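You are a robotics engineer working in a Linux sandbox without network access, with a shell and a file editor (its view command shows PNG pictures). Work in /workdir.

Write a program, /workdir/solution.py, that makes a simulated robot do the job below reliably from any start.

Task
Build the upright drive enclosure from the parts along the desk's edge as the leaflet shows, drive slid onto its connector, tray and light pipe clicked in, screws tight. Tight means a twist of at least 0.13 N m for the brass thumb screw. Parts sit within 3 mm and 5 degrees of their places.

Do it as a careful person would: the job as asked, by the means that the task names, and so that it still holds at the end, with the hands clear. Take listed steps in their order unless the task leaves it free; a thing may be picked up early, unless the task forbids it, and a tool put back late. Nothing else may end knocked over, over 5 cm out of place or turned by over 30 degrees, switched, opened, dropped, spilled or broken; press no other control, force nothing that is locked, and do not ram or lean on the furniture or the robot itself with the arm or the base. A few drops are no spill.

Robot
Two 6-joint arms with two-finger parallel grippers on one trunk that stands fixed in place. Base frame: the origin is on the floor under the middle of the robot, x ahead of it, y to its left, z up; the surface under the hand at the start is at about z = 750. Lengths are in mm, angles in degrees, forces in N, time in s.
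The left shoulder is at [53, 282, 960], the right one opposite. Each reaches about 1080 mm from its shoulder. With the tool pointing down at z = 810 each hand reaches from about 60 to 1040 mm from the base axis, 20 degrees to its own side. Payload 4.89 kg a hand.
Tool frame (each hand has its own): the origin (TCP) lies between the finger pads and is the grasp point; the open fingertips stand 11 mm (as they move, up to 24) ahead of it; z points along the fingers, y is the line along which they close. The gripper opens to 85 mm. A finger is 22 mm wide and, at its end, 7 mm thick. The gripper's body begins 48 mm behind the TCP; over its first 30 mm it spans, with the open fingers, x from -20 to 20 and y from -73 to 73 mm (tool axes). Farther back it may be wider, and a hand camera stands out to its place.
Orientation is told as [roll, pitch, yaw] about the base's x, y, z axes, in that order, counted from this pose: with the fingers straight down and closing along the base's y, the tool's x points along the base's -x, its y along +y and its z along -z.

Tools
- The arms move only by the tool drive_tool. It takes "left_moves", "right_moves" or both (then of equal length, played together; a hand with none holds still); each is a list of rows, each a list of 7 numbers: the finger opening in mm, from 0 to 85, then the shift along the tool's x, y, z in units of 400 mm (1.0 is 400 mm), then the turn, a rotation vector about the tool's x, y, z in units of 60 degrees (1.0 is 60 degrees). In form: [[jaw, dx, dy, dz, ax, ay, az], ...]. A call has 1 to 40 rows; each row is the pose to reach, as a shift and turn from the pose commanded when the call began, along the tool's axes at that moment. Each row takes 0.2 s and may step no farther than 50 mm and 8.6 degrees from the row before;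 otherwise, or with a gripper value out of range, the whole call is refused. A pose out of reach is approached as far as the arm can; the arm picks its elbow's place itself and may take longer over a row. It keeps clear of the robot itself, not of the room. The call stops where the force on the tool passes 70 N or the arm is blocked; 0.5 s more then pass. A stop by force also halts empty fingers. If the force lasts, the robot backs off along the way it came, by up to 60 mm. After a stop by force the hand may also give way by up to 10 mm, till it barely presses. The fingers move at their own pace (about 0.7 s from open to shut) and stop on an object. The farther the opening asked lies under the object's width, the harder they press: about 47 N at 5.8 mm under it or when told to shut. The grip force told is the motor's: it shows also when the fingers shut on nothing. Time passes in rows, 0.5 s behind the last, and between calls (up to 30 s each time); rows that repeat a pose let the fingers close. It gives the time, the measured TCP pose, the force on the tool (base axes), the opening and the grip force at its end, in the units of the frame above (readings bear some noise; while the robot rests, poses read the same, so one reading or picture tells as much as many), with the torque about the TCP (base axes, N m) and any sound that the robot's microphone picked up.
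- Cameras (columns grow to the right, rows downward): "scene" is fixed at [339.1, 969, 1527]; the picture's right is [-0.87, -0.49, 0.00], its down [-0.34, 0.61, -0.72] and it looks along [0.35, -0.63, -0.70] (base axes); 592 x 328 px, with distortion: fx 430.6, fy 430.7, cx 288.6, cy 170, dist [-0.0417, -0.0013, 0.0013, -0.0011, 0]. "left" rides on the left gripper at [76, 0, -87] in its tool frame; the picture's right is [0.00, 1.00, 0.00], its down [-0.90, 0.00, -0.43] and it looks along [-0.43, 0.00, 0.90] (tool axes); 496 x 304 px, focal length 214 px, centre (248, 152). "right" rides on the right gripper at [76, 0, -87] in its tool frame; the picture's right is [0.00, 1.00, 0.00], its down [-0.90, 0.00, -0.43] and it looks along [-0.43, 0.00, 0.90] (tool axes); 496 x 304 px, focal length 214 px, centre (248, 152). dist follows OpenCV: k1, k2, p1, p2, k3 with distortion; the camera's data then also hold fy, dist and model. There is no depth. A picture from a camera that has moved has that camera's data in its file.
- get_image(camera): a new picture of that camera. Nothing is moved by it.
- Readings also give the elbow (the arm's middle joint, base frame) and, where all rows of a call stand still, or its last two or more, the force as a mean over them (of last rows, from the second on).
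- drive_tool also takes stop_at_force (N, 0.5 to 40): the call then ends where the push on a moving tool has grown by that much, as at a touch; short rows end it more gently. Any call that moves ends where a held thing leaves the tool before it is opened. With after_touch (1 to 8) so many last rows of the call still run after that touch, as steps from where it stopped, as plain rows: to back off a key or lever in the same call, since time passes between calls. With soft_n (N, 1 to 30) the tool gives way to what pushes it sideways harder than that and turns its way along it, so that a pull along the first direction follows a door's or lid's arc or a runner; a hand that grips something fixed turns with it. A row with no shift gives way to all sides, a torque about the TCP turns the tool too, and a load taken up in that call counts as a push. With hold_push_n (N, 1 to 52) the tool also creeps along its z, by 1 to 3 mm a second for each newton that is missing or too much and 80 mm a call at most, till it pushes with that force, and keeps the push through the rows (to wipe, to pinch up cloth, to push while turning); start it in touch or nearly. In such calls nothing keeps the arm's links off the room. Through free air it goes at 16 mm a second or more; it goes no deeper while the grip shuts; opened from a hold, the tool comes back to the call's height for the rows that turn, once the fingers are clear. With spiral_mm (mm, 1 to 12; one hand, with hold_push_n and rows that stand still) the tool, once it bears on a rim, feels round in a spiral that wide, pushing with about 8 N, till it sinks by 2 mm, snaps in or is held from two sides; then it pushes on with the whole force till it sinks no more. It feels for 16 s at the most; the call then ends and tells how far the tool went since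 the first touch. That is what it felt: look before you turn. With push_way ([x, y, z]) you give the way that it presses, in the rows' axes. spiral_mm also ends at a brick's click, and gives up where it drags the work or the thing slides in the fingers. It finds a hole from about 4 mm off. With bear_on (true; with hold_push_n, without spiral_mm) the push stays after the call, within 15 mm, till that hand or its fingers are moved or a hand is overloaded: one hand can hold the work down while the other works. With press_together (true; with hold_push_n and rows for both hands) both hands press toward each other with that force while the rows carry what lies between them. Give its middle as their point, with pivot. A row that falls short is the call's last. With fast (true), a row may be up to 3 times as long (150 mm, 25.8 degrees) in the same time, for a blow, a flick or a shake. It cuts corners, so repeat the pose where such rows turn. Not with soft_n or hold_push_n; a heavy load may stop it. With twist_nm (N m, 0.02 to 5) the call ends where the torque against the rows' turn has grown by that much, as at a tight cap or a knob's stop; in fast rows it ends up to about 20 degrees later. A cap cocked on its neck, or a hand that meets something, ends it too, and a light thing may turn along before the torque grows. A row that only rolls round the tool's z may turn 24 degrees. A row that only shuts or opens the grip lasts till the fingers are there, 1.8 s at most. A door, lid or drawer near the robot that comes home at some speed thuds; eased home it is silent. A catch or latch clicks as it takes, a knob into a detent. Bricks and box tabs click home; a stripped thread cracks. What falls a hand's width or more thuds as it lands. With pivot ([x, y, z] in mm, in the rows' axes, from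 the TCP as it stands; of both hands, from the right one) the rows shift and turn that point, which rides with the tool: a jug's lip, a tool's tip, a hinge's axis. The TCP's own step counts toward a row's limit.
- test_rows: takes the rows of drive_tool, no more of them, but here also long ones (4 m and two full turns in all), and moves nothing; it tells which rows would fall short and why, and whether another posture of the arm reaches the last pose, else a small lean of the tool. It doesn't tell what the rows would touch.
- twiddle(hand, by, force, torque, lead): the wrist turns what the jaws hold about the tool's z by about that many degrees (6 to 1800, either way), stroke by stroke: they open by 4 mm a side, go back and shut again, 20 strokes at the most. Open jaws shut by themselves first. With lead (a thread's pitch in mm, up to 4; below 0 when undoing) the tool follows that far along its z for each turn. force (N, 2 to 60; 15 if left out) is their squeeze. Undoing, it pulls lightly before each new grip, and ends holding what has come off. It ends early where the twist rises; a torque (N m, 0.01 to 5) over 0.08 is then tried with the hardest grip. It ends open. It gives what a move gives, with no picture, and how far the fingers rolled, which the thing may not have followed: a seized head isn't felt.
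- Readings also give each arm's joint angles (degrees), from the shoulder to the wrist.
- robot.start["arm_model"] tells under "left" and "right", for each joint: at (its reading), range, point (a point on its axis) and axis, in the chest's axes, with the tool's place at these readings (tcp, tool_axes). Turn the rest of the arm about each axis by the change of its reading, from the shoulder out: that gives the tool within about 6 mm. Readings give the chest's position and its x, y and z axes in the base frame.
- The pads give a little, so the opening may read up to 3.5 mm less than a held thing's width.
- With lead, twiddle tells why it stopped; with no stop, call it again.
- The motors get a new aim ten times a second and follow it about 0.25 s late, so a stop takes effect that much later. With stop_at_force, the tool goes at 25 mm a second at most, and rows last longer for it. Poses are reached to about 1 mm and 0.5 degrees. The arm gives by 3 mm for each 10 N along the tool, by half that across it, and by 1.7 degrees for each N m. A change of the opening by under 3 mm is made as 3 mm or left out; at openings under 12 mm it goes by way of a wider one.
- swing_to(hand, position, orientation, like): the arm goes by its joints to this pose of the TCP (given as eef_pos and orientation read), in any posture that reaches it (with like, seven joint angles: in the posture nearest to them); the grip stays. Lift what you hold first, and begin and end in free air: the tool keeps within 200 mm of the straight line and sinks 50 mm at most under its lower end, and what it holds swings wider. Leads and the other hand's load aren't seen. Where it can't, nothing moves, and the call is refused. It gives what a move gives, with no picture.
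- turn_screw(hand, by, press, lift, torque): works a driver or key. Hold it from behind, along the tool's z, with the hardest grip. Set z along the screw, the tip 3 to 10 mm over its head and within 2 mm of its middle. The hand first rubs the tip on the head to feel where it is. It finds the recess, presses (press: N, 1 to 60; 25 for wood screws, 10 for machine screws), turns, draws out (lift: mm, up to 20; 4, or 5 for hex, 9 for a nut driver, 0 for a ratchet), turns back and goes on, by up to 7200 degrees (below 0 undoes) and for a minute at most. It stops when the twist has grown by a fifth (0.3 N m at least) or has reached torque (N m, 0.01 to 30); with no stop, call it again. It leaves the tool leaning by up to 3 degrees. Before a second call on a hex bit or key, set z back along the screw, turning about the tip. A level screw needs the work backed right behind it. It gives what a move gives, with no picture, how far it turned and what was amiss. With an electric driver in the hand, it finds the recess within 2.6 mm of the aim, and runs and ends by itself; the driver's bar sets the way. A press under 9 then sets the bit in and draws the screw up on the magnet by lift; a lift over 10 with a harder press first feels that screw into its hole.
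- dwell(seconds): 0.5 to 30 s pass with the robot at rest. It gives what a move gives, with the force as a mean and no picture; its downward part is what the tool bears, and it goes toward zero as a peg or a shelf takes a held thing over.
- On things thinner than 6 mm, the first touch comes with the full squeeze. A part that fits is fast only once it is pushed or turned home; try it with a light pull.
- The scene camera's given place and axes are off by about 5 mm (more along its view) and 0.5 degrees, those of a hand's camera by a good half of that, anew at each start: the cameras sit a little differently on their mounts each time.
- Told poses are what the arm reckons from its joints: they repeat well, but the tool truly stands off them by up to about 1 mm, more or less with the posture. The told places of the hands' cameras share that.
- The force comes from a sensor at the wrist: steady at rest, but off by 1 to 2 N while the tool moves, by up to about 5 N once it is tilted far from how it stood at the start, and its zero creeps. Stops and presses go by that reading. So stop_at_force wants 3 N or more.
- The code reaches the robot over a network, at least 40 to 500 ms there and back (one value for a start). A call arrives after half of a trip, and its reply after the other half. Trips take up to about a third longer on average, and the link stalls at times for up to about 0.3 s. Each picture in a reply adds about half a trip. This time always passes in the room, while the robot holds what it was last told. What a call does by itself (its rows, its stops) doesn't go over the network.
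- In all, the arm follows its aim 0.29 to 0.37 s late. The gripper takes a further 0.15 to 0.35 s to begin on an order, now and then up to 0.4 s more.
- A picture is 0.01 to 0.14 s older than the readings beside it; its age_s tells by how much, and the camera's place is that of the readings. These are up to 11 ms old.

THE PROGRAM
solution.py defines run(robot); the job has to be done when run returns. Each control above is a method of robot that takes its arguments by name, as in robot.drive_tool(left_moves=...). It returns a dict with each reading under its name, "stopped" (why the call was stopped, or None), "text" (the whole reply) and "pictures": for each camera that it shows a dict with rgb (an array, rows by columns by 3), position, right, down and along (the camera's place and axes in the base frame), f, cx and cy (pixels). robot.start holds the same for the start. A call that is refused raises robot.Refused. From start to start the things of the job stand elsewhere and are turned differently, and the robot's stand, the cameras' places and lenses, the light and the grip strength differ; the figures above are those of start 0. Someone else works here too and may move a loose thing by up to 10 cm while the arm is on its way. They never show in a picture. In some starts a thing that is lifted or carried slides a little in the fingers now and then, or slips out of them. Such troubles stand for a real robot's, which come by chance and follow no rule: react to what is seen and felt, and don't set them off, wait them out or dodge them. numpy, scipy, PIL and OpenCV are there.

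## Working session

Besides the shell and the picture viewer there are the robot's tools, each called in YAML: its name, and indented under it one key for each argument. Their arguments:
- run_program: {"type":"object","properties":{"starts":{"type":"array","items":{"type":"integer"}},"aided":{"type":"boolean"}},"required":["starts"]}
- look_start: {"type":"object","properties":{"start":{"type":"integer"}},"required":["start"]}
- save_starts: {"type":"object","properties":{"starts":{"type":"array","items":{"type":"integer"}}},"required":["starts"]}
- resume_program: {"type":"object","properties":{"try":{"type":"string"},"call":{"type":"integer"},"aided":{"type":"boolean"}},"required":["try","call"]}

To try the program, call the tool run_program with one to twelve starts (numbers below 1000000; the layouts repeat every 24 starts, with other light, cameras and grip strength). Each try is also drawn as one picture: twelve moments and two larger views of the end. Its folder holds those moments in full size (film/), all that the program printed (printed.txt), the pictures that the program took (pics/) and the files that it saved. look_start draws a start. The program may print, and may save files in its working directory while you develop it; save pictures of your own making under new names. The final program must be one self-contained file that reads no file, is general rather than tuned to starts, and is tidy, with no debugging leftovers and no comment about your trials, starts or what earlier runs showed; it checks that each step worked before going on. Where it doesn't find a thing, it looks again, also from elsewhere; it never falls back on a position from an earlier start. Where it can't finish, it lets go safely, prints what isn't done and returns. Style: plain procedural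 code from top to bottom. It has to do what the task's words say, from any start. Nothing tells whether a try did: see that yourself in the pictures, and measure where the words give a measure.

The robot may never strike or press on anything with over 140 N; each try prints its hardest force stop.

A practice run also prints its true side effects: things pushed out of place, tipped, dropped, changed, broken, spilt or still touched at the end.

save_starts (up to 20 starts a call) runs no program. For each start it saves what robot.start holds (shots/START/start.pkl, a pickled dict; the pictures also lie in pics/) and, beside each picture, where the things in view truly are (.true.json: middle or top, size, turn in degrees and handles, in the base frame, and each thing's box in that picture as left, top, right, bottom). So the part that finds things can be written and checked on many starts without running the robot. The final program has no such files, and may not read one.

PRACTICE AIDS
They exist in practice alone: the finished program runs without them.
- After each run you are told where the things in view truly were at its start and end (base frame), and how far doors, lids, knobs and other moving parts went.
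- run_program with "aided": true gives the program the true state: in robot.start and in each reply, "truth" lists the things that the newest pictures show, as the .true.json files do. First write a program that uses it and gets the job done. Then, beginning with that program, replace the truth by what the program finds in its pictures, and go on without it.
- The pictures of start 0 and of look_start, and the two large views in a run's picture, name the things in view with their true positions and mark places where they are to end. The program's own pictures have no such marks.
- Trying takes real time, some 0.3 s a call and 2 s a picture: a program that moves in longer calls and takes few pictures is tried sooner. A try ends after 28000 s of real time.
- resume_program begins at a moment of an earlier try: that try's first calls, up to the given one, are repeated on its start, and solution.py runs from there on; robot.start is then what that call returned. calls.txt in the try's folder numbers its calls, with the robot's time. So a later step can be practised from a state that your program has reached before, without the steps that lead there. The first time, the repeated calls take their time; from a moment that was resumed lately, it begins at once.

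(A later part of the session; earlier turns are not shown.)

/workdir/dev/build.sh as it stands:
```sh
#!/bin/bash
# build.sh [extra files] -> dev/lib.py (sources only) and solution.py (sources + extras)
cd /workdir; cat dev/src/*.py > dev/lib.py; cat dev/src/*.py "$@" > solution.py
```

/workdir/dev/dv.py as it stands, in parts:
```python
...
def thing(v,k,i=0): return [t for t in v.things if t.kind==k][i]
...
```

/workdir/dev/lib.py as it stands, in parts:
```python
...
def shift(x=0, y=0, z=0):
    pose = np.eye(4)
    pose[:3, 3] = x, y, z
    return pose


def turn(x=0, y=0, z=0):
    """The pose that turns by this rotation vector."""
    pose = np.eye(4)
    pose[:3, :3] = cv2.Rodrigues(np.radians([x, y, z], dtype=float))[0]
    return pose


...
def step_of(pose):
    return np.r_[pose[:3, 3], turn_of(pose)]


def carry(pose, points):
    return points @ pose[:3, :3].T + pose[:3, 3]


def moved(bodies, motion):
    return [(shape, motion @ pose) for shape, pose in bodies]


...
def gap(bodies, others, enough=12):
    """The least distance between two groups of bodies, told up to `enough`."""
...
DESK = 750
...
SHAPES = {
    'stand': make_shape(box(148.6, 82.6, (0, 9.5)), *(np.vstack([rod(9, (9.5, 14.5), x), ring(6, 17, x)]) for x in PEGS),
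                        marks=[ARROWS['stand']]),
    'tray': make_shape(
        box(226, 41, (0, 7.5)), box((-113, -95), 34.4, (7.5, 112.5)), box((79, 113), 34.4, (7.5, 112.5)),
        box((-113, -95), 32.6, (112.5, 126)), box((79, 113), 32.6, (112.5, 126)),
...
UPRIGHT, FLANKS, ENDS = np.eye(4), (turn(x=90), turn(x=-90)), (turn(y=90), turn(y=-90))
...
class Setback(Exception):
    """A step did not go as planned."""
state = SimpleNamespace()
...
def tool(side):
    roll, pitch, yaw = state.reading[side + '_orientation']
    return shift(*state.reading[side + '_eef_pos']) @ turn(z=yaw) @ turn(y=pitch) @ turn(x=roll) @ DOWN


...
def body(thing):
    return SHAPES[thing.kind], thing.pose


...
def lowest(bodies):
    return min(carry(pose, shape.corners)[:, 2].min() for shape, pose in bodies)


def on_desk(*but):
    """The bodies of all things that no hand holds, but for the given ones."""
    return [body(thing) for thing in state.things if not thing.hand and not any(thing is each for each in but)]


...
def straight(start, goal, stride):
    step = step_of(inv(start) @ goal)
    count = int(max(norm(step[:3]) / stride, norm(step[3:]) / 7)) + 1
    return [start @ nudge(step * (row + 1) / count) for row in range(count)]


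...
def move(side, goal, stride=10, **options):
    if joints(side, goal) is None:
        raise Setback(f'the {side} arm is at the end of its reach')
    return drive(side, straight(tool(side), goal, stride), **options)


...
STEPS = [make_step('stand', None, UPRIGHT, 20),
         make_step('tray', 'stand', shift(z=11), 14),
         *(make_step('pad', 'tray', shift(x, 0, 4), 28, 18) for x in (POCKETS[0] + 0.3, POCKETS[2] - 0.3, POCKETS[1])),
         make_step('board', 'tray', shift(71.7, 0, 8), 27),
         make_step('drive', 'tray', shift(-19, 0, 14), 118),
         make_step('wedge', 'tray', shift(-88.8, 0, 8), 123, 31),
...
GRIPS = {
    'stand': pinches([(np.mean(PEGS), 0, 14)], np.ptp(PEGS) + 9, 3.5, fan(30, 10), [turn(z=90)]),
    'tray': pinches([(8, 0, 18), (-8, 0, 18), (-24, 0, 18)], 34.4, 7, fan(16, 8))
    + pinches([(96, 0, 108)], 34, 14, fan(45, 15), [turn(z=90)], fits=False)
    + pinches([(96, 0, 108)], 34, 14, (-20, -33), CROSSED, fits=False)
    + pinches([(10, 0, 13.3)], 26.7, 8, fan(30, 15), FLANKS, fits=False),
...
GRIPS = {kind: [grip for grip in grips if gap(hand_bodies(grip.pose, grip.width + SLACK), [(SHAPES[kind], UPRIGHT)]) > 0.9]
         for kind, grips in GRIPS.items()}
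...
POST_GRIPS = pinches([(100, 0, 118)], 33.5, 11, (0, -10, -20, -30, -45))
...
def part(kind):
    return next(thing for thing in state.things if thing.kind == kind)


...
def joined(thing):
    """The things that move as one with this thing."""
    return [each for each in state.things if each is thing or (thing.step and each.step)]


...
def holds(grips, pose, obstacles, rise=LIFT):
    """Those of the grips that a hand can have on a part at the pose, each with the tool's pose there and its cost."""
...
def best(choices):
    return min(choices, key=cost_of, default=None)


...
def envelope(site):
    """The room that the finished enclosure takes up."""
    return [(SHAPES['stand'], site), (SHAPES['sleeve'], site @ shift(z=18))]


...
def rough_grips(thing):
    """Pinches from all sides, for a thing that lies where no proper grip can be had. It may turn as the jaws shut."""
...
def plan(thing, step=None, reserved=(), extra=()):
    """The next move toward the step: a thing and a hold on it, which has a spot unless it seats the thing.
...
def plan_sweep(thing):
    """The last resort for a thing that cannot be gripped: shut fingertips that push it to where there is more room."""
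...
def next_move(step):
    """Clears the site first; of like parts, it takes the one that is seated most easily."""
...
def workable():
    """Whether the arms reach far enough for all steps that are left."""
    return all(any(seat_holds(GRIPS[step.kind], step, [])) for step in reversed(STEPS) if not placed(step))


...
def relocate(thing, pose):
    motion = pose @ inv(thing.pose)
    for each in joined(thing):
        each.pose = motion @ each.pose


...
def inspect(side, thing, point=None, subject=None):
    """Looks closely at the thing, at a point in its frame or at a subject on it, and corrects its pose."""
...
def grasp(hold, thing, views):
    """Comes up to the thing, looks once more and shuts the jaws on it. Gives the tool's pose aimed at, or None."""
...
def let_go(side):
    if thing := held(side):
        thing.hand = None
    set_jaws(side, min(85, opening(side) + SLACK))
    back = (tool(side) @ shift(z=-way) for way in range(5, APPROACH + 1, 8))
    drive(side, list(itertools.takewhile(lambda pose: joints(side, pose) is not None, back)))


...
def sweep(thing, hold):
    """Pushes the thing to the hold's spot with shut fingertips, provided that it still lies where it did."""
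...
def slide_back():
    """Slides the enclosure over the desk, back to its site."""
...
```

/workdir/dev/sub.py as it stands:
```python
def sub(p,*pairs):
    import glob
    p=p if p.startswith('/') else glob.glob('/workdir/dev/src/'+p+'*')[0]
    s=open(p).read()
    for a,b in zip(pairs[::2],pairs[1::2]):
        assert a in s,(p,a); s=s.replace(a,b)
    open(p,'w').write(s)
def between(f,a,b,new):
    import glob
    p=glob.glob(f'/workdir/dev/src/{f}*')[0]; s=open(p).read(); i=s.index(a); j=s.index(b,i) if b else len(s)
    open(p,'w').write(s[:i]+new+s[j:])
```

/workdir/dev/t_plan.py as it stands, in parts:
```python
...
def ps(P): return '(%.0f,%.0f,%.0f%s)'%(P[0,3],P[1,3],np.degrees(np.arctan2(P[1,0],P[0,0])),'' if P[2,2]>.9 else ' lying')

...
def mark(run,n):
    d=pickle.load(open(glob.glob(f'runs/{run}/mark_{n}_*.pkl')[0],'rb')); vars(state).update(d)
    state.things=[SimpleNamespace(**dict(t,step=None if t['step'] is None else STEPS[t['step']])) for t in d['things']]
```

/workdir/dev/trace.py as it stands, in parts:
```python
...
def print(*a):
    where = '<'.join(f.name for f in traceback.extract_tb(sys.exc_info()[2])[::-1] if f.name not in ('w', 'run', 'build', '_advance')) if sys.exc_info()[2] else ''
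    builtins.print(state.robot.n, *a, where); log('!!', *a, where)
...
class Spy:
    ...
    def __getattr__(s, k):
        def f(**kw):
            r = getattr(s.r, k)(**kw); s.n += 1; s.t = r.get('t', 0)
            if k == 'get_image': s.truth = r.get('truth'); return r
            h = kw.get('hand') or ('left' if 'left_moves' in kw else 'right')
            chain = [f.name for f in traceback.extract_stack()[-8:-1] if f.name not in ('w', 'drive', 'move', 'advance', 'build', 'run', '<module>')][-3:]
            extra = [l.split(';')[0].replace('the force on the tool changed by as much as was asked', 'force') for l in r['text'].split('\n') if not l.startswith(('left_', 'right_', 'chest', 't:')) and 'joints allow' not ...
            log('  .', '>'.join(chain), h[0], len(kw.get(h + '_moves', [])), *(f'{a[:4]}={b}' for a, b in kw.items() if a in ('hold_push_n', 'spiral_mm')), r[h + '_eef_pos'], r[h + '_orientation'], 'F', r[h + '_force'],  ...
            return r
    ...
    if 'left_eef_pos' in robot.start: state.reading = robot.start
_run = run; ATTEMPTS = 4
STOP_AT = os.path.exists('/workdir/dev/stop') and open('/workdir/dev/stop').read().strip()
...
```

```bash
cd /workdir && cat > /tmp/e.py <<'E'
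from sub import sub, between
between('60','def any_plan','def in_the_way','''def plan_slide(thing, step, extra):
    """A hold that slides the enclosure a little, for when it stands too near to the thing or too far from an arm."""
    if state.finished < 2 or lowest([body(thing)]) > DESK + 15:
        return None
    handle, grips = (part('sleeve'), GRIPS['sleeve']) if part('sleeve').step else (part('tray'), POST_GRIPS)
    start, taken, others = handle.pose, envelope(state.site), on_desk(*joined(handle))
    starts, tightest = list(holds(grips, start, on_desk(handle), 0)), [gap(taken, [each], 4) - 1.5 for each in others]
    for length, heading in itertools.product((18, 30, 45, 70, 100), range(0, 360, 30)):
        way = shift(*length * turn(z=heading)[:2, 0])
        path = [place for each in straight(UPRIGHT, way, 10) for place in moved(taken, each)]
        if (carry(way @ state.site, SHAPES['stand'].corners)[:, 0].min() > state.front - 5
                and all(gap(path, [each]) > least for each, least in zip(others, tightest))):
            relocate(handle, way @ start)
            hold = workable() and plan(thing, step, extra=extra) and best(holds(starts, handle.pose, on_desk(handle), 0))
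            relocate(handle, start)
            if hold:
                hold.spot = way @ start
                return handle, hold
    return None


def any_plan(thing, step=None):
    """The next move toward the step by the gentlest means that will do."""
    if state.setbacks.count(state.finished) < 2 and (proper := plan(thing, step)):
        return proper
    rough = rough_grips(thing)
    return plan(thing, step, extra=rough) or plan_slide(thing, step, rough) or plan_sweep(thing)


''')
between('80','def slide_back','def unseat','''def slide(thing, hold):
    """Slides the enclosure over the desk until the part by which it is held has come to the hold's spot."""
    side, way = hold.side, hold.spot @ inv(thing.pose)
    views = inspect(side, thing)
    hold = best(holds([hold], thing.pose, on_desk(thing), 0))
    if hold and grasp(hold, thing, views) is not None:
        start = tool(side)
        move(side, way @ start, 3, stop_at_force=25)
        relocate(thing, tool(side) @ inv(start) @ thing.pose)
        let_go(side)
        inspect(side, thing)


''')
sub('80','''    if step.base and norm(step_of(inv(state.site) @ part('stand').pose)) > 6:
        if step.base == 'stand':
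            raise Setback('the stand has been moved')
        if not workable():
            return slide_back()
''','''    if step.base == 'stand' and norm(step_of(inv(state.site) @ part('stand').pose)) > 6:
        raise Setback('the stand has been moved')
    if step.base:
        state.site = part('stand').pose
''','''        if not hold.width:
            sweep(thing, hold)
''','''        if thing.step:
            slide(thing, hold)
        elif not hold.width:
            sweep(thing, hold)
''')
E
dev/py /tmp/e.py && cat > /tmp/a.py <<'E'
from t_plan import *
mark('045_start72',920); state.spare=6; state.site=part('stand').pose
for i in range(5):
    t0=time.time(); t,h=next_move(STEPS[state.finished]); print(t.kind,ps(t.pose),h.side,h.width,h.spot is not None and ps(h.spot),time.time()-t0)
    if h.spot is None: break
    relocate(t,h.spot); state.site=part('stand').pose
E
dev/py /tmp/a.py; ls runs/045_start82/mark_*screw* | head -4
```

```text
sleeve (731,-11,-87) right 40.5 (722,4,-87) 33.076109409332275
pipe (783,-108,104 lying) right 13.512255605937897 (832,138,90 lying) 9.064608335494995
pipe (832,138,90 lying) left 13 False 0.3156907558441162
runs/045_start82/mark_1006_screw.pkl
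runs/045_start82/mark_1027_screw.pkl
runs/045_start82/mark_1045_screw.pkl
runs/045_start82/mark_1097_screw.pkl
```

```bash
cd /workdir && ls runs/045_start82/mark_*screw* | xargs -n1 basename | sort -t_ -k2 -n | head -5 | tr '\n' ' '; cat > /tmp/a.py <<'E'
from t_plan import *
n=sorted(int(f.split('_')[-2]) for f in glob.glob('runs/045_start82/mark_*screw*'))[2]
mark('045_start82',n); state.spare=6; state.site=part('stand').pose
for i in range(5):
    t0=time.time(); t,h=next_move(STEPS[state.finished]); print(state.finished,t.kind,ps(t.pose),h.side,h.width,h.spot is not None and ps(h.spot),time.time()-t0)
    if h.spot is None: break
    relocate(t,h.spot); state.site=part('stand').pose
E
dev/py /tmp/a.py; cat dev/stress.py; cat dev/stats.py | head -40
```

```text
mark_782_screw.pkl mark_825_screw.pkl mark_851_screw.pkl mark_872_screw.pkl mark_897_screw.pkl 11 sleeve (888,12,-87) left 40.5 (870,12,-87) 15.198468685150146
11 screw (883,-225,-65 lying) right 19.3 (680,-4,-60 lying) 1.6128208637237549
11 screw (680,-4,-60 lying) right 19.3 False 0.35730504989624023


# ---- dev stress test: imitates slips by opening the jaws on the way
RATE = dict(stand=.15, tray=.3, pad=.2, board=.5, drive=.3, wedge=.5, rail=.35, sleeve=.25, screw=.35, pipe=.5)
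_getattr = Spy.__getattr__
SLIP = SimpleNamespace(thing=None, left=None, rng=None)
def _stress(s, k):
    f = _getattr(s, k)
    def g(**kw):
        if vars(s).get('t', 0) > 4300: builtins.print('time cap'); raise SystemExit
        if k != 'drive_tool': return f(**kw)
        SLIP.rng = SLIP.rng or np.random.default_rng(int(abs(s.start['left_eef_pos'][0] * s.start['right_eef_pos'][1])))
        h = 'left' if 'left_moves' in kw else 'right'; t = held(h); rows = kw[h + '_moves']
        if not t: SLIP.thing = None; return f(**kw)
        if t is not SLIP.thing:
            SLIP.thing = t; n = vars(t).setdefault('slips', 0) + state.setbacks.count(state.finished)
            SLIP.left = int(4 + SLIP.rng.gamma(2, 10)) if SLIP.rng.random() < RATE.get(t.kind, 0) * (n == 0) else 10 ** 6
        if SLIP.left >= len(rows) or 'hold_push_n' in kw: SLIP.left -= len(rows); return f(**kw)
        cut = max(1, SLIP.left); SLIP.left = 10 ** 6; w = min(85, opening(h) + 9); log('FORCED DROP', t.kind)
        rows = (rows + rows[-1:] * 4)[:min(40, cut + 4)]
        f(**{**kw, h + '_moves': rows[:cut] + [[w, *r[1:]] for r in rows[cut:]]})
        r = dict(f(**{h + '_moves': [[0.0] * 7] * 3}))
        if r[h + '_gripper_width'] < 1: r['stopped'] = 'the held thing left the tool'
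        else: r['stopped'] = 'forced drop failed'
        return r
    return g
Spy.__getattr__ = _stress
import re,glob,sys,collections,numpy as np
D=collections.defaultdict(list)
for r in sys.argv[1:]:
  for f in glob.glob(f'/workdir/runs/{r}_*/log.txt'):
    for l in open(f):
        if m:=re.match(r'\d+\s+track (\w+(?: holder)?) ([\d.]+) .*up \[\s*(\S+)\s+(\S+)\s*\]\)(?: TRUE-mid \[(.*)\])?',l):
            e=np.array(m[5].split(),float) if m[5] else np.zeros(3)
            D['track '+m[1]+(' lying' if abs(float(m[3]))+abs(float(m[4]))>45 else '')].append((float(m[2]),np.hypot(*e[:2]),e[2]))
        if m:=re.match(r'\d+\s+inhand (\w+).*?\] ([\d.]+) .*?\] ([\d.]+)',l): D['inhand '+m[1]].append((float(m[2]),float(m[3])-float(m[2]),0))
        if m:=re.match(r'\d+\s+misfit (\w+) \[(.*?)\].*\] ([\d.]+) ',l): e=np.array(m[2].split(),float); D['misfit '+m[1]].append((float(m[3]),np.hypot(*e[:2]),e[2]))
for k,v in sorted(D.items()):
    v=np.array(v); print(k,len(v),*(np.percentile(v[:,i],[0,10,50,100] if i==0 else [50,90,100] if i==1 else [0,10,50,90,100]).round(2 if i==0 or 'inh' in k else 1).tolist() for i in range(3-('inh' in k))))
```

```bash
cd /workdir && cat > /tmp/e.py <<'E'
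from sub import sub
sub('/workdir/dev/trace.py','''            r = getattr(s.r, k)(**kw); s.n += 1''','''            if vars(s).get('t', 0) > 4600: builtins.print('time cap'); raise SystemExit
            r = getattr(s.r, k)(**kw); s.n += 1''','ATTEMPTS = 4','ATTEMPTS = 5')
E
dev/py /tmp/e.py; dev/build.sh dev/trace.py; (timeout 500 dev/py dev/t_sim.py 3 2>&1 | tail -5 & timeout 500 dev/py dev/t_sim.py 10 2>&1 | tail -5; wait)
```

```text
   The enclosure is built.
3 calls 466 pics 137 137s (836,84,-100) tray:r38->(828,-380,60) pad:r40->(852,-104,0) sleeve:l38->(924,396,60) rail:r53->(796,-381,-90 lying) screw:r33->(860,-168,0) pipe:r39->(712,14,90 lying)
   The enclosure is built.
10 calls 439 pics 133 161s (816,28,-70) pad:l24->(684,-60,0) tray:r32->(780,-535,180 lying) tray:r42->(784,-444,-150) screw:r25->(684,0,0) screw:r32->(684,0,0) pipe:r15
```

```bash
cd /workdir && dev/build.sh dev/trace.py && rm -rf dev/src046 && cp -r dev/src dev/src046 && ls dev/stop 2>/dev/null; python3 -c "import ast;ast.parse(open('solution.py').read())"
```

```text
(no output)
```

run_program:
  starts: [84,85,86,87,88,89,90,91,92,93,94,95]
  aided: true

```text
start 84: the program ran to its end; ended at 3404 s after 1076 calls; force stops 0; side effects: none; picture: runs/046_start84/film.png
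truly, at the start (base frame, mm): enclosure stand middle [865.0, -51.0, 758.0], turned 78.0 degrees; damper pad middle [864.0, -252.0, 755.0], turned 157.0 degrees; damper pad middle [791.0, 144.0, 755.0], turned 46.0 degrees; damper pad middle [817.0, -199.0, 755.0], turned 112.0 degrees; bridge board middle [682.0, -386.0, 802.0], turned -4.0 degrees; locking wedge middle [685.0, -340.0, 806.0], turned -94.0 degrees; drive rail middle [899.0, 130.0, 757.0], turned -89.0 degrees; upright sleeve middle [871.0, 273.0, 812.0], turned -177.0 degrees; upright tray middle [849.0, -437.0, 769.0], turned 81.0 degrees; archive drive middle [702.0, 160.0, 805.0], turned 7.0 degrees; brass thumb screw middle [658.0, -476.0, 761.0], turned 81.0 degrees; brass thumb screw middle [700.0, -144.0, 761.0], turned -46.0 degrees; light pipe middle [705.0, -25.0, 756.0], turned -67.0 degrees; enclosure parts holder middle [688.0, -295.0, 760.0], turned -94.0 degrees; enclosure leaflet middle [782.0, 542.0, 883.0], turned -78.0 degrees; archive drive holder middle [702.0, 160.0, 761.0], turned -83.0 degrees
truly, at the end (base frame, mm): enclosure stand middle [826.0, -36.0, 758.0], turned -82.0 degrees; bridge board middle [835.0, -104.0, 816.0], turned 8.0 degrees; locking wedge middle [812.0, 52.0, 820.0], turned 98.0 degrees; drive rail middle [829.0, -21.0, 879.0], turned -82.0 degrees; upright sleeve middle [829.0, -352.0, 810.0], turned 90.0 degrees; upright tray middle [826.0, -36.0, 823.0], turned -82.0 degrees; archive drive middle [824.0, -27.0, 825.0], turned 8.0 degrees; brass thumb screw middle [658.0, -476.0, 761.0], turned 81.0 degrees; brass thumb screw middle [700.0, -144.0, 761.0], turned -46.0 degrees; light pipe middle [705.0, -25.0, 756.0], turned -67.0 degrees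; enclosure leaflet middle [782.0, 542.0, 883.0], turned -78.0 degrees; enclosure parts holder middle [688.0, -295.0, 760.0], turned -94.0 degrees
truly, parts that move: screw box lid turns from 0 (shut) to 150 (open) degrees: -0 at the start, -0 to -0 on the way, -0 at the end
528 Setback: something has slipped from the left hand. drive<travel<fit_in<advance<advance<<genexpr>
590 Setback: something has slipped from the left hand. drive<travel<grasp<pick_up<advance<advance<<genexpr>
738 Setback: the sleeve does not go in. sink<fit_in<advance<advance<<genexpr>
828 Setback: the sleeve does not go in. sink<fit_in<advance<advance<<genexpr>
897 Setback: something has slipped from the right hand. drive<travel<fit_in<advance<advance<<genexpr>
979 Setback: the sleeve does not go in. sink<fit_in<advance<advance<<genexpr>
1062 Setback: the sleeve does not go in. sink<fit_in<advance<advance<<genexpr>
1076 Not fitted: sleeve, screw, screw, pipe.

start 85: the program ran to its end; ended at 3563 s after 1073 calls; force stops 0; side effects: none; picture: runs/046_start85/film.png
truly, at the start (base frame, mm): enclosure stand middle [897.0, -36.0, 760.0], turned 17.0 degrees; damper pad middle [658.0, -25.0, 755.0], turned 69.0 degrees; damper pad middle [758.0, -355.0, 755.0], turned 76.0 degrees; damper pad middle [851.0, -142.0, 755.0], turned 164.0 degrees; bridge board middle [697.0, -349.0, 802.0], turned 0.0 degrees; locking wedge middle [697.0, -303.0, 806.0], turned -90.0 degrees; drive rail middle [698.0, -66.0, 757.0], turned 90.0 degrees; upright sleeve middle [845.0, 182.0, 810.0], turned -93.0 degrees; upright tray middle [887.0, -235.0, 815.0], turned 177.0 degrees; archive drive middle [692.0, 182.0, 805.0], turned 8.0 degrees; brass thumb screw middle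 [739.0, -532.0, 761.0], turned 32.0 degrees; brass thumb screw middle [807.0, -129.0, 761.0], turned 96.0 degrees; light pipe middle [823.0, -380.0, 756.0], turned 153.0 degrees; archive drive holder middle [692.0, 182.0, 761.0], turned -82.0 degrees; enclosure parts holder middle [697.0, -258.0, 760.0], turned -90.0 degrees; rail holder middle [752.0, -60.0, 755.0], turned -90.0 degrees
truly, at the end (base frame, mm): enclosure stand middle [851.0, -59.0, 758.0], turned -75.0 degrees; upright sleeve middle [851.0, -59.0, 829.0], turned -75.0 degrees; upright tray middle [851.0, -59.0, 823.0], turned -75.0 degrees; brass thumb screw middle [825.0, 41.0, 889.0], turned -8.0 degrees; enclosure leaflet middle [783.0, 575.0, 883.0], turned -81.0 degrees
truly, parts that move: screw box lid turns from 0 (shut) to 150 (open) degrees: -0 at the start, -0 to -0 on the way, -0 at the end; black enclosure power switch turns from -12 (shut) to 12 (open) degrees: -12 at the start, -12 to -12 on the way, -12 at the end
88 Setback: the tray offers no hold. plan_sweep<any_plan<next_move<advance<advance<<genexpr>
566 Setback: something has slipped from the left hand. drive<travel<fit_in<advance<advance<<genexpr>
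674 Setback: something has slipped from the right hand. drive<travel<fit_in<advance<advance<<genexpr>
736 Setback: something has slipped from the right hand. drive<travel<put_down<advance<advance<<genexpr>
818 Setback: something has slipped from the left hand. drive<travel<put_down<advance<advance<<genexpr>
1073 The enclosure is built.

start 86: the program ran to its end; ended at 3005 s after 957 calls; force stops 0; side effects: none; picture: runs/046_start86/film.png
truly, at the start (base frame, mm): enclosure stand middle [876.0, 9.0, 760.0], turned -15.0 degrees; damper pad middle [663.0, -92.0, 755.0], turned 117.0 degrees; damper pad middle [641.0, -210.0, 755.0], turned 45.0 degrees; damper pad middle [719.0, -86.0, 755.0], turned 131.0 degrees; bridge board middle [712.0, -326.0, 802.0], turned 0.0 degrees; locking wedge middle [712.0, -280.0, 806.0], turned -90.0 degrees; drive rail middle [731.0, 40.0, 763.0], turned -109.0 degrees; upright sleeve middle [859.0, 219.0, 810.0], turned -88.0 degrees; upright tray middle [854.0, -245.0, 769.0], turned -92.0 degrees; archive drive middle [750.0, 233.0, 805.0], turned 13.0 degrees; brass thumb screw middle [659.0, -143.0, 761.0], turned -129.0 degrees; brass thumb screw middle [676.0, -410.0, 761.0], turned 85.0 degrees; light pipe middle [759.0, -239.0, 756.0], turned -98.0 degrees; enclosure parts holder middle [712.0, -235.0, 760.0], turned -90.0 degrees; archive drive holder middle [750.0, 233.0, 761.0], turned -77.0 degrees; rail holder middle [731.0, 40.0, 755.0], turned -109.0 degrees
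truly, at the end (base frame, mm): enclosure stand middle [808.0, 8.0, 758.0], turned 90.0 degrees; upright sleeve middle [809.0, 8.0, 829.0], turned 90.0 degrees; upright tray middle [808.0, 8.0, 823.0], turned 90.0 degrees; brass thumb screw middle [809.0, 112.0, 889.0], turned -117.0 degrees; brass thumb screw middle [808.0, -96.0, 889.0], turned 66.0 degrees; light pipe middle [809.0, 76.0, 887.0], turned -166.0 degrees; enclosure leaflet middle [780.0, 599.0, 883.0], turned -79.0 degrees
truly, parts that move: screw box lid turns from 0 (shut) to 150 (open) degrees: -0 at the start, -0 to -0 on the way, -0 at the end
531 Setback: something has slipped from the left hand. drive<move<pick_up<advance<advance<<genexpr>
594 Setback: something has slipped from the left hand. drive<move<pick_up<advance<advance<<genexpr>
702 Setback: something has slipped from the right hand. drive<travel<fit_in<advance<advance<<genexpr>
957 The enclosure is built.

start 87: the program ran to its end; ended at 2575 s after 771 calls; force stops 0; side effects: none; picture: runs/046_start87/film.png
truly, at the start (base frame, mm): enclosure stand middle [916.0, -25.0, 758.0], turned 58.0 degrees; damper pad middle [713.0, -33.0, 755.0], turned -79.0 degrees; damper pad middle [732.0, 70.0, 755.0], turned 48.0 degrees; damper pad middle [693.0, -152.0, 755.0], turned -76.0 degrees; bridge board middle [749.0, -327.0, 802.0], turned -1.0 degrees; locking wedge middle [750.0, -281.0, 806.0], turned -92.0 degrees; drive rail middle [707.0, 265.0, 757.0], turned -86.0 degrees; upright sleeve middle [858.0, 191.0, 810.0], turned -88.0 degrees; upright tray middle [844.0, -302.0, 813.0], turned 90.0 degrees; archive drive middle [780.0, 237.0, 805.0], turned 1.0 degrees; brass thumb screw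 middle [728.0, -422.0, 761.0], turned -13.0 degrees; brass thumb screw middle [915.0, -154.0, 761.0], turned -123.0 degrees; archive drive holder middle [780.0, 237.0, 761.0], turned -89.0 degrees; enclosure leaflet middle [837.0, 581.0, 883.0], turned -83.0 degrees; enclosure parts holder middle [752.0, -236.0, 760.0], turned -92.0 degrees; rail holder middle [802.0, -10.0, 755.0], turned -90.0 degrees
truly, at the end (base frame, mm): enclosure stand middle [730.0, 6.0, 758.0], turned 87.0 degrees; upright sleeve middle [730.0, 6.0, 829.0], turned 88.0 degrees; upright tray middle [730.0, 6.0, 823.0], turned 88.0 degrees; brass thumb screw middle [727.0, -98.0, 889.0], turned 6.0 degrees; brass thumb screw middle [733.0, 110.0, 889.0], turned -114.0 degrees; light pipe middle [733.0, 74.0, 888.0], turned -167.0 degrees
truly, parts that move: screw box lid turns from 0 (shut) to 150 (open) degrees: -0 at the start, -0 to -0 on the way, -0 at the end; black enclosure power switch turns from -12 (shut) to 12 (open) degrees: -12 at the start, -12 to -12 on the way, -12 at the end
771 The enclosure is built.

start 88: the program ran to its end; ended at 2873 s after 815 calls; force stops 0; side effects: none; picture: runs/046_start88/film.png
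truly, at the start (base frame, mm): enclosure stand middle [912.0, 77.0, 758.0], turned 106.0 degrees; damper pad middle [940.0, 295.0, 755.0], turned 48.0 degrees; damper pad middle [823.0, 261.0, 755.0], turned 116.0 degrees; bridge board middle [744.0, -218.0, 802.0], turned -3.0 degrees; locking wedge middle [746.0, -172.0, 806.0], turned -93.0 degrees; drive rail middle [728.0, 143.0, 756.0], turned 26.0 degrees; upright sleeve middle [875.0, 318.0, 810.0], turned -90.0 degrees; upright tray middle [906.0, -271.0, 769.0], turned -94.0 degrees; archive drive middle [726.0, 322.0, 805.0], turned 5.0 degrees; brass thumb screw middle [683.0, -36.0, 761.0], turned -43.0 degrees; brass thumb screw middle [815.0, -25.0, 761.0], turned -76.0 degrees; light pipe middle [777.0, -271.0, 756.0], turned -129.0 degrees; enclosure parts holder middle [749.0, -127.0, 760.0], turned -93.0 degrees; rail holder middle [802.0, 90.0, 755.0], turned -90.0 degrees; archive drive holder middle [726.0, 322.0, 761.0], turned -85.0 degrees
truly, at the end (base frame, mm): enclosure stand middle [735.0, 128.0, 758.0], turned 78.0 degrees; upright sleeve middle [736.0, 129.0, 829.0], turned 77.0 degrees; upright tray middle [735.0, 128.0, 823.0], turned 77.0 degrees; brass thumb screw middle [758.0, 229.0, 889.0], turned 173.0 degrees; brass thumb screw middle [712.0, 27.0, 889.0], turned -99.0 degrees; light pipe middle [751.0, 195.0, 887.0], turned -133.0 degrees; archive drive holder middle [726.0, 324.0, 761.0], turned -84.0 degrees
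truly, parts that move: screw box lid turns from 0 (shut) to 150 (open) degrees: -0 at the start, -0 to -0 on the way, -0 at the end; black enclosure power switch turns from -12 (shut) to 12 (open) degrees: -12 at the start, -12 to -12 on the way, -12 at the end
433 Setback: the drive does not go onto its connector. connect<finish<advance<advance<<genexpr>
815 The enclosure is built.

start 89: the program ran to its end; ended at 2186 s after 702 calls; force stops 0; side effects: none; picture: runs/046_start89/film.png
truly, at the start (base frame, mm): enclosure stand middle [930.0, -67.0, 760.0], turned -4.0 degrees; damper pad middle [715.0, -44.0, 755.0], turned 75.0 degrees; damper pad middle [688.0, -122.0, 755.0], turned -48.0 degrees; damper pad middle [852.0, -181.0, 755.0], turned 176.0 degrees; bridge board middle [741.0, -427.0, 802.0], turned 4.0 degrees; locking wedge middle [738.0, -382.0, 806.0], turned -86.0 degrees; drive rail middle [825.0, 18.0, 757.0], turned -2.0 degrees; upright sleeve middle [918.0, 147.0, 812.0], turned -161.0 degrees; upright tray middle [883.0, -390.0, 813.0], turned 58.0 degrees; archive drive middle [742.0, 135.0, 805.0], turned 9.0 degrees; brass thumb screw middle [926.0, -249.0, 761.0], turned -54.0 degrees; brass thumb screw middle [926.0, -186.0, 761.0], turned -86.0 degrees; light pipe middle [758.0, -531.0, 756.0], turned -73.0 degrees; enclosure parts holder middle [735.0, -337.0, 760.0], turned -86.0 degrees; archive drive holder middle [742.0, 135.0, 761.0], turned -81.0 degrees; rail holder middle [802.0, -110.0, 755.0], turned -90.0 degrees
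truly, at the end (base frame, mm): enclosure stand middle [733.0, -104.0, 758.0], turned 96.0 degrees; upright sleeve middle [734.0, -103.0, 829.0], turned 96.0 degrees; upright tray middle [733.0, -104.0, 823.0], turned 96.0 degrees; brass thumb screw middle [745.0, -207.0, 889.0], turned -58.0 degrees; brass thumb screw middle [722.0, 0.0, 889.0], turned -58.0 degrees; light pipe middle [726.0, -36.0, 887.0], turned -175.0 degrees; enclosure leaflet middle [827.0, 464.0, 883.0], turned -81.0 degrees
truly, parts that move: black enclosure power switch turns from -12 (shut) to 12 (open) degrees: -12 at the start, -12 to -12 on the way, -12 at the end; screw box lid turns from 0 (shut) to 150 (open) degrees: -0 at the start, -0 to -0 on the way, -0 at the end
702 The enclosure is built.

start 90: the program ran to its end; ended at 225 s after 62 calls; force stops 0; side effects: none; picture: runs/046_start90/film.png
truly, at the start (base frame, mm): enclosure stand middle [833.0, 37.0, 758.0], turned -97.0 degrees; damper pad middle [694.0, -2.0, 755.0], turned -76.0 degrees; damper pad middle [642.0, 259.0, 755.0], turned 35.0 degrees; bridge board middle [707.0, -275.0, 802.0], turned 0.0 degrees; locking wedge middle [707.0, -229.0, 806.0], turned -90.0 degrees; drive rail middle [888.0, -135.0, 757.0], turned -74.0 degrees; upright sleeve middle [817.0, 269.0, 810.0], turned -86.0 degrees; upright tray middle [807.0, -230.0, 813.0], turned 81.0 degrees; archive drive middle [729.0, 217.0, 805.0], turned 3.0 degrees; brass thumb screw middle [683.0, 3.0, 771.0], turned -113.0 degrees; brass thumb screw middle [661.0, -46.0, 761.0], turned -107.0 degrees; light pipe middle [634.0, 105.0, 756.0], turned -89.0 degrees; enclosure parts holder middle [707.0, -184.0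, 760.0], turned -90.0 degrees; enclosure leaflet middle [776.0, 632.0, 883.0], turned -80.0 degrees; archive drive holder middle [729.0, 217.0, 761.0], turned -87.0 degrees; rail holder middle [752.0, 40.0, 755.0], turned -90.0 degrees
truly, at the end (base frame, mm): enclosure stand middle [833.0, 37.0, 758.0], turned -97.0 degrees; damper pad middle [694.0, -2.0, 755.0], turned -76.0 degrees; damper pad middle [642.0, 259.0, 755.0], turned 35.0 degrees; bridge board middle [707.0, -275.0, 802.0], turned 0.0 degrees; locking wedge middle [707.0, -229.0, 806.0], turned -90.0 degrees; drive rail middle [888.0, -135.0, 757.0], turned -74.0 degrees; upright sleeve middle [817.0, 269.0, 810.0], turned -86.0 degrees; upright tray middle [807.0, -230.0, 813.0], turned 81.0 degrees; archive drive middle [729.0, 217.0, 805.0], turned 3.0 degrees; brass thumb screw middle [683.0, 3.0, 771.0], turned -113.0 degrees; brass thumb screw middle [661.0, -46.0, 761.0], turned -107.0 degrees; light pipe middle [634.0, 105.0, 756.0], turned -89.0 degrees; archive drive holder middle [729.0, 217.0, 761.0], turned -87.0 degrees; enclosure leaflet middle [776.0, 632.0, 883.0], turned -80.0 degrees; hard drive middle [985.0, 525.0, 763.0], turned -86.0 degrees; rail holder middle [752.0, 40.0, 755.0], turned -90.0 degrees
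truly, parts that move: screw box lid turns from 0 (shut) to 150 (open) degrees: -0 at the start, -0 to -0 on the way, -0 at the end
52 Setback: the left arm has no free way. travel<put_down<advance<advance<<genexpr>
53 Setback: the left arm has no free way. travel<put_down<free_hands
54 Setback: the left arm has no free way. travel<put_down<free_hands
55 Setback: the left arm has no free way. travel<put_down<free_hands
56 Setback: the left arm has no free way. travel<put_down<free_hands
62 Not fitted: tray, pad, pad, pad, board, drive, wedge, rail, sleeve, screw, screw, pipe.

start 91: the program ran to its end; ended at 2570 s after 693 calls; force stops 1, the hardest at 70 N; side effects: none; picture: runs/046_start91/film.png
truly, at the start (base frame, mm): enclosure stand middle [845.0, -56.0, 758.0], turned 88.0 degrees; damper pad middle [763.0, -87.0, 755.0], turned 142.0 degrees; damper pad middle [845.0, -324.0, 755.0], turned 114.0 degrees; damper pad middle [726.0, -365.0, 755.0], turned -175.0 degrees; bridge board middle [662.0, -376.0, 802.0], turned 0.0 degrees; locking wedge middle [662.0, -330.0, 806.0], turned -90.0 degrees; drive rail middle [639.0, -2.0, 757.0], turned -102.0 degrees; upright sleeve middle [796.0, 155.0, 810.0], turned 133.0 degrees; upright tray middle [775.0, -288.0, 813.0], turned -90.0 degrees; archive drive middle [649.0, 159.0, 805.0], turned -1.0 degrees; brass thumb screw middle [711.0, -244.0, 761.0], turned -50.0 degrees; brass thumb screw middle [637.0, -134.0, 761.0], turned 6.0 degrees; light pipe middle [595.0, -459.0, 756.0], turned 65.0 degrees; archive drive holder middle [649.0, 159.0, 761.0], turned -91.0 degrees; enclosure parts holder middle [662.0, -285.0, 760.0], turned -90.0 degrees; enclosure leaflet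 middle [750.0, 491.0, 883.0], turned -87.0 degrees
truly, at the end (base frame, mm): enclosure stand middle [762.0, 39.0, 758.0], turned 121.0 degrees; upright sleeve middle [762.0, 40.0, 829.0], turned 120.0 degrees; upright tray middle [762.0, 39.0, 823.0], turned 120.0 degrees; archive drive middle [766.0, 31.0, 825.0], turned -150.0 degrees; brass thumb screw middle [815.0, -50.0, 889.0], turned -29.0 degrees; brass thumb screw middle [709.0, 129.0, 889.0], turned 39.0 degrees; enclosure leaflet middle [750.0, 491.0, 883.0], turned -87.0 degrees; enclosure parts holder middle [662.0, -285.0, 760.0], turned -90.0 degrees
truly, parts that move: screw box lid turns from 0 (shut) to 150 (open) degrees: -0 at the start, -0 to -0 on the way, -0 at the end
693 The enclosure is built.

start 92: the program ran to its end; ended at 2467 s after 736 calls; force stops 0; side effects: none; picture: runs/046_start92/film.png
truly, at the start (base frame, mm): enclosure stand middle [849.0, 35.0, 758.0], turned 108.0 degrees; damper pad middle [668.0, 32.0, 755.0], turned 156.0 degrees; damper pad middle [650.0, 106.0, 755.0], turned 92.0 degrees; damper pad middle [641.0, -214.0, 755.0], turned -84.0 degrees; bridge board middle [704.0, -310.0, 802.0], turned -1.0 degrees; locking wedge middle [705.0, -264.0, 806.0], turned -91.0 degrees; drive rail middle [721.0, -15.0, 763.0], turned -94.0 degrees; upright sleeve middle [895.0, 223.0, 812.0], turned 172.0 degrees; upright tray middle [861.0, -300.0, 769.0], turned -95.0 degrees; archive drive middle [718.0, 176.0, 805.0], turned -8.0 degrees; brass thumb screw middle [658.0, -388.0, 761.0], turned -137.0 degrees; brass thumb screw middle [765.0, -125.0, 761.0], turned -127.0 degrees; light pipe middle [887.0, -147.0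, 756.0], turned -16.0 degrees; enclosure parts holder middle [706.0, -219.0, 760.0], turned -91.0 degrees; archive drive holder middle [718.0, 176.0, 761.0], turned -98.0 degrees; enclosure leaflet middle [793.0, 559.0, 883.0], turned -85.0 degrees
truly, at the end (base frame, mm): enclosure stand middle [820.0, -2.0, 758.0], turned -72.0 degrees; locking wedge middle [791.0, 82.0, 820.0], turned -72.0 degrees; drive rail middle [748.0, -17.0, 757.0], turned -89.0 degrees; upright sleeve middle [895.0, 223.0, 812.0], turned 172.0 degrees; upright tray middle [820.0, -2.0, 823.0], turned -72.0 degrees; archive drive middle [817.0, 6.0, 825.0], turned 19.0 degrees; brass thumb screw middle [658.0, -388.0, 761.0], turned -137.0 degrees; brass thumb screw middle [765.0, -125.0, 761.0], turned -127.0 degrees; enclosure leaflet middle [793.0, 559.0, 883.0], turned -85.0 degrees
truly, parts that move: screw box lid turns from 0 (shut) to 150 (open) degrees: -0 at the start, -0 to -0 on the way, -0 at the end
478 Setback: something has slipped from the left hand. drive<travel<fit_in<advance<advance<<genexpr>
534 Setback: the rail is not where it was. track<track<inspect<pick_up<advance<advance<<genexpr>
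652 Setback: the rail offers no hold. plan_sweep<any_plan<next_move<advance<advance<<genexpr>
691 Setback: the rail offers no hold. plan_sweep<any_plan<next_move<advance<advance<<genexpr>
734 Setback: the rail offers no hold. plan_sweep<any_plan<next_move<advance<advance<<genexpr>
736 Not fitted: rail, sleeve, screw, screw, pipe.

start 93: the program ran to its end; ended at 2294 s after 781 calls; force stops 0; side effects: none; picture: runs/046_start93/film.png
truly, at the start (base frame, mm): enclosure stand middle [903.0, -98.0, 758.0], turned 1.0 degrees; damper pad middle [886.0, -220.0, 755.0], turned -99.0 degrees; damper pad middle [935.0, -271.0, 755.0], turned -109.0 degrees; damper pad middle [939.0, -204.0, 755.0], turned -33.0 degrees; bridge board middle [762.0, -426.0, 802.0], turned 0.0 degrees; locking wedge middle [762.0, -380.0, 806.0], turned -90.0 degrees; drive rail middle [703.0, -248.0, 757.0], turned 96.0 degrees; upright sleeve middle [935.0, 102.0, 812.0], turned -151.0 degrees; upright tray middle [812.0, -557.0, 769.0], turned 172.0 degrees; archive drive middle [734.0, 101.0, 805.0], turned 7.0 degrees; brass thumb screw middle [690.0, -338.0, 761.0], turned -84.0 degrees; brass thumb screw middle [910.0, -330.0, 761.0], turned -9.0 degrees; light pipe middle [842.0, -379.0, 756.0], turned -45.0 degrees; enclosure parts holder middle [762.0, -335.0, 760.0], turned -90.0 degrees; archive drive holder middle [734.0, 101.0, 761.0], turned -83.0 degrees; rail holder middle [802.0, -110.0, 755.0], turned -90.0 degrees
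truly, at the end (base frame, mm): enclosure stand middle [720.0, -104.0, 758.0], turned 90.0 degrees; upright sleeve middle [719.0, -104.0, 829.0], turned 90.0 degrees; upright tray middle [720.0, -104.0, 823.0], turned 90.0 degrees; brass thumb screw middle [719.0, -208.0, 889.0], turned -83.0 degrees; brass thumb screw middle [721.0, 0.0, 889.0], turned 10.0 degrees; light pipe middle [720.0, -36.0, 887.0], turned -152.0 degrees
truly, parts that move: screw box lid turns from 0 (shut) to 150 (open) degrees: -0 at the start, -0 to -0 on the way, -0 at the end
366 Setback: the board is not in its seat. misfit<misfit<finish<advance<advance<<genexpr>
781 The enclosure is built.

start 94: the program ran to its end; ended at 2281 s after 700 calls; force stops 0; side effects: none; picture: runs/046_start94/film.png
truly, at the start (base frame, mm): enclosure stand middle [864.0, -58.0, 758.0], turned -2.0 degrees; damper pad middle [644.0, 99.0, 755.0], turned 79.0 degrees; damper pad middle [668.0, -465.0, 755.0], turned -155.0 degrees; damper pad middle [684.0, -124.0, 755.0], turned -114.0 degrees; bridge board middle [703.0, -406.0, 802.0], turned 1.0 degrees; locking wedge middle [703.0, -361.0, 806.0], turned -90.0 degrees; drive rail middle [876.0, -163.0, 757.0], turned -17.0 degrees; upright sleeve middle [874.0, 134.0, 812.0], turned 166.0 degrees; upright tray middle [868.0, -327.0, 770.0], turned -177.0 degrees; archive drive middle [705.0, 90.0, 805.0], turned 0.0 degrees; brass thumb screw middle [887.0, -451.0, 761.0], turned 99.0 degrees; brass thumb screw middle [708.0, -26.0, 761.0], turned 145.0 degrees; light pipe middle [849.0, -526.0, 756.0], turned 153.0 degrees; archive drive holder middle [705.0, 90.0, 761.0], turned -90.0 degrees; enclosure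 parts holder middle [702.0, -316.0, 760.0], turned -90.0 degrees; rail holder middle [752.0, -110.0, 755.0], turned -90.0 degrees
truly, at the end (base frame, mm): enclosure stand middle [815.0, 5.0, 758.0], turned 105.0 degrees; upright sleeve middle [814.0, 4.0, 829.0], turned 104.0 degrees; upright tray middle [815.0, 5.0, 823.0], turned 104.0 degrees; brass thumb screw middle [841.0, -96.0, 889.0], turned 103.0 degrees; brass thumb screw middle [789.0, 106.0, 889.0], turned 168.0 degrees; light pipe middle [797.0, 70.0, 887.0], turned -147.0 degrees; enclosure leaflet middle [785.0, 470.0, 883.0], turned -83.0 degrees; enclosure parts holder middle [702.0, -316.0, 760.0], turned -90.0 degrees
truly, parts that move: screw box lid turns from 0 (shut) to 150 (open) degrees: -0 at the start, -0 to -0 on the way, -0 at the end; black enclosure power switch turns from -12 (shut) to 12 (open) degrees: -12 at the start, -12 to -12 on the way, -12 at the end
700 The enclosure is built.

start 95: the program ran to its end; ended at 2670 s after 825 calls; force stops 0; side effects: none; picture: runs/046_start95/film.png
truly, at the start (base frame, mm): enclosure stand middle [902.0, 160.0, 758.0], turned -70.0 degrees; damper pad middle [692.0, -184.0, 755.0], turned 160.0 degrees; damper pad middle [704.0, -251.0, 755.0], turned -126.0 degrees; damper pad middle [711.0, -24.0, 755.0], turned 38.0 degrees; bridge board middle [762.0, -326.0, 802.0], turned 0.0 degrees; locking wedge middle [762.0, -280.0, 806.0], turned -90.0 degrees; drive rail middle [919.0, -93.0, 757.0], turned 4.0 degrees; upright sleeve middle [925.0, 301.0, 812.0], turned -9.0 degrees; upright tray middle [879.0, -246.0, 813.0], turned -93.0 degrees; archive drive middle [726.0, 168.0, 805.0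], turned 2.0 degrees; brass thumb screw middle [817.0, -459.0, 761.0], turned 56.0 degrees; brass thumb screw middle [807.0, -304.0, 761.0], turned 124.0 degrees; light pipe middle [866.0, 5.0, 756.0], turned 42.0 degrees; archive drive holder middle [726.0, 168.0, 761.0], turned -88.0 degrees; enclosure parts holder middle [762.0, -235.0, 760.0], turned -90.0 degrees; enclosure leaflet middle [840.0, 577.0, 883.0], turned -81.0 degrees
truly, at the end (base frame, mm): enclosure stand middle [828.0, 146.0, 758.0], turned -82.0 degrees; upright sleeve middle [828.0, 147.0, 829.0], turned -82.0 degrees; upright tray middle [828.0, 146.0, 823.0], turned -82.0 degrees; brass thumb screw middle [842.0, 43.0, 889.0], turned 74.0 degrees; brass thumb screw middle [813.0, 249.0, 889.0], turned -174.0 degrees; light pipe middle [837.0, 79.0, 887.0], turned -170.0 degrees
truly, parts that move: screw box lid turns from 0 (shut) to 150 (open) degrees: -0 at the start, -0 to -0 on the way, -0 at the end
268 Setback: the pad is not squarely between the jaws. grasp<pick_up<advance<advance<<genexpr>
825 The enclosure is built.
```

```bash
cd /workdir; dev/lg 046_start90 33 56 | cut -c1-250; grep -m1 -B6 -A3 "stops so far" runs/046_start91/log.txt | cut -c1-330
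```

```text
33 STOCK 618 sleeve [818. 269. 750.] leaflet [777. 632. 750.] tray [ 807. -230. 750.] board [ 706. -279. 754.] rail [ 888. -136. 754.] wedge [ 707. -230. 754.] parts holder [ 707. -184. 750.
33 REHEARSE (832.6 36.5 749.5 yaw -97.3 up [-0.5 0.6]) 112.45124424303376
33 REHEARSE (814.0 8.0 750.0 yaw -90.0 up [0. 0.]) 120.3856330643786
33 REHEARSE (820.0 12.0 750.0 yaw -90.0 up [0. 0.]) 120.6454173920529
33 SITE (832.6 36.5 749.5 yaw -97.3 up [-0.5 0.6])
33 MOVE stand : stand (832.6 36.5 749.5 yaw -97.3 up [-0.5 0.6]) left z [ 0. 0. -1.] at [-10.5 -0. 29.6] 
34 . travel>rest>travel r 40 [551.9 -448.6 1117.8] [-0.1 0.2 -26.0] F [0.3 0.6 -0.2] w 85.2
35 . travel>rest>travel r 12 [449.4 -470.4 1079.6] [0.2 -0.1 -0.2] F [-0.2 -0.4 -0.3] w 85.2
36 . <genexpr>>inspect>travel l 40 [800.9 97.4 966.0] [25.4 11.6 -136.4] F [0.0 -1.3 1.5] w 85.2
37 . <genexpr>>inspect>travel l 10 [805.6 50.3 818.4] [25.7 16.2 -146.2] F [-0.2 -1.3 1.4] w 85.2
39 . <genexpr>>inspect>travel l 40 [819.0 44.0 875.9] [-15.7 2.2 71.0] F [0.1 -0.6 0.4] w 85.2
40 . <genexpr>>inspect>travel l 7 [818.4 42.7 825.0] [-13.6 6.4 89.4] F [0.6 -0.9 0.7] w 85.2
41 track stand 0.70 moved [-0.6 0.3 -0.1 -0.5 -0.3 -0. ] (833.0 37.0 749.4 yaw -97.4 up [-0.2 0.1]) TRUE-mid [-0. -0. 0.1] yaw -97 tilt 0
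41 MOVE tray : sleeve (817.9 268.8 750.3 yaw -85.9 up [-0.1 0.3]) left z [ 0. 0. -1.] at [-75. 0. 112.6] -> (760.0 396.0 750.0 yaw -30.0 up [0. 0.])
42 . pick_up>inspect>travel l 28 [818.0 269.7 930.3] [-0.3 -0.2 -0.1] F [0.7 -0.4 0.0] w 85.2
44 . pick_up>inspect>travel l 22 [817.6 268.8 929.7] [0.0 0.0 120.0] F [-0.6 -1.1 -0.1] w 85.2
45 track sleeve 0.74 moved [-0.2 -0.2 0.1 -0.2 -0.1 -0. ] (817.7 269.0 750.4 yaw -85.9 up [0. 0.1]) TRUE-mid [-0.5 0. -0.4] yaw -86 tilt 0
46 . pick_up>grasp>travel l 6 [814.5 315.5 917.2] [0.0 0.1 103.9] F [0.4 -0.5 0.2] w 52.4
47 . pick_up>grasp>travel l 4 [812.2 344.0 907.1] [-0.1 0.0 94.2] F [-0.7 -0.5 0.2] w 52.4
48 confirm sleeve True [-0.1 0.2 -0.1 -0.1 -0. 0. ] 0.79 [-0.2 0.4 -0.3 -0.2 0.1 0. ] 0.80 [-0. 0. -0. -0. -0. 0.] 0.74
49 . pick_up>grasp>settle l 3 [812.4 343.6 892.9] [-0.1 -0.1 94.2] F [0.1 -1.2 0.1] w 52.4
50 . pick_up>grasp>feel l 8 [812.4 343.8 863.2] [-0.1 -0.1 94.2] F [-0.6 -0.1 0.4] w 52.4
51 . pick_up>grasp>set_jaws l 4 [812.3 343.8 863.3] [-0.2 -0.1 94.1] F [-0.5 -0.2 0.5] w 40.4
52 . <genexpr>>pick_up l 8 [812.3 344.4 898.4] [-0.1 -0.2 94.0] F [-0.1 -0.6 -3.1] w 40.4
52 !! Setback: the left arm has no free way. travel<put_down<advance<advance<<genexpr>
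53 . _run_code>free_hands>set_jaws l 4 [812.3 344.4 898.4] [-0.1 -0.2 94.0] F [0.0 -0.7 -3.3] w 40.4
53 !! Setback: the left arm has no free way. travel<put_down<free_hands
54 . _run_code>free_hands>set_jaws l 4 [812.3 344.4 898.4] [-0.1 -0.2 94.0] F [0.1 -0.9 -2.7] w 40.4
54 !! Setback: the left arm has no free way. travel<put_down<free_hands
55 . _run_code>free_hands>set_jaws l 4 [812.3 344.4 898.4] [-0.1 -0.2 94.0] F [0.0 -0.6 -3.0] w 40.4
55 !! Setback: the left arm has no free way. travel<put_down<free_hands
56 . _run_code>free_hands>set_jaws l 4 [812.3 344.4 898.4] [-0.1 -0.2 94.0] F [0.2 -0.8 -2.7] w 40.4
56 !! Setback: the left arm has no free way. travel<put_down<free_hands
151   . level_pad>poke>settle r 1 [793.8, -14.2, 813.5] [0.0, 7.9, 119.8] F [0.1, -0.5, 0.5] w 0.0
152   . level_pad>poke>settle r 1 [793.5, -15.7, 812.1] [0.0, 7.9, 119.8] F [0.1, -0.3, 0.8] w 0.0
153   . level_pad>poke>settle r 1 [793.8, -14.3, 812.6] [0.0, 7.9, 119.8] F [0.2, -0.6, 0.5] w 0.0
154   . level_pad>poke>settle r 1 [793.0, -15.3, 812.6] [0.0, 7.9, 119.8] F [0.2, -0.4, 0.0] w 0.0
155   . level_pad>poke>feel r 7 [793.3, -15.2, 803.2] [0.0, 7.9, 119.8] F [0.4, -1.0, 1.5] w 0.0 stopped in row 7 (right hand): force
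156   . finish>level_pad>press r 8 hold=4 [793.3, -15.2, 803.1] [0.0, 7.9, 119.8] F [-0.1, -0.5, 3.1] w 0.0
157   . <genexpr>>finish>level_pad r 40 [793.8, -12.0, 803.5] [-0.1, 7.6, 119.8] F [-0.4, -0.2, 1.4] w 0.0 stops so far: 1, the hardest at 70 N stopped in row 19 (right hand): the force on the tool passed its limit at 70 N (the readings are from after the stop)
158   . <genexpr>>finish>level_pad r 4 [793.7, -11.4, 838.8] [-0.2, 7.7, 119.8] F [0.0, -0.5, -0.5] w 0.0 stops so far: 1, the hardest at 70 N
159   . misfit>inspect>travel r 6 [793.9, -11.5, 945.4] [-0.2, 7.7, 119.8] F [-0.3, -0.6, 0.5] w 0.0 stops so far: 1, the hardest at 70 N
160   . misfit>inspect>travel r 28 [767.9, -31.3, 827.1] [-15.4, 25.6, 176.3] F [-0.5, -1.1, -0.1] w 84.8 stops so far: 1, the hardest at 70 N
```

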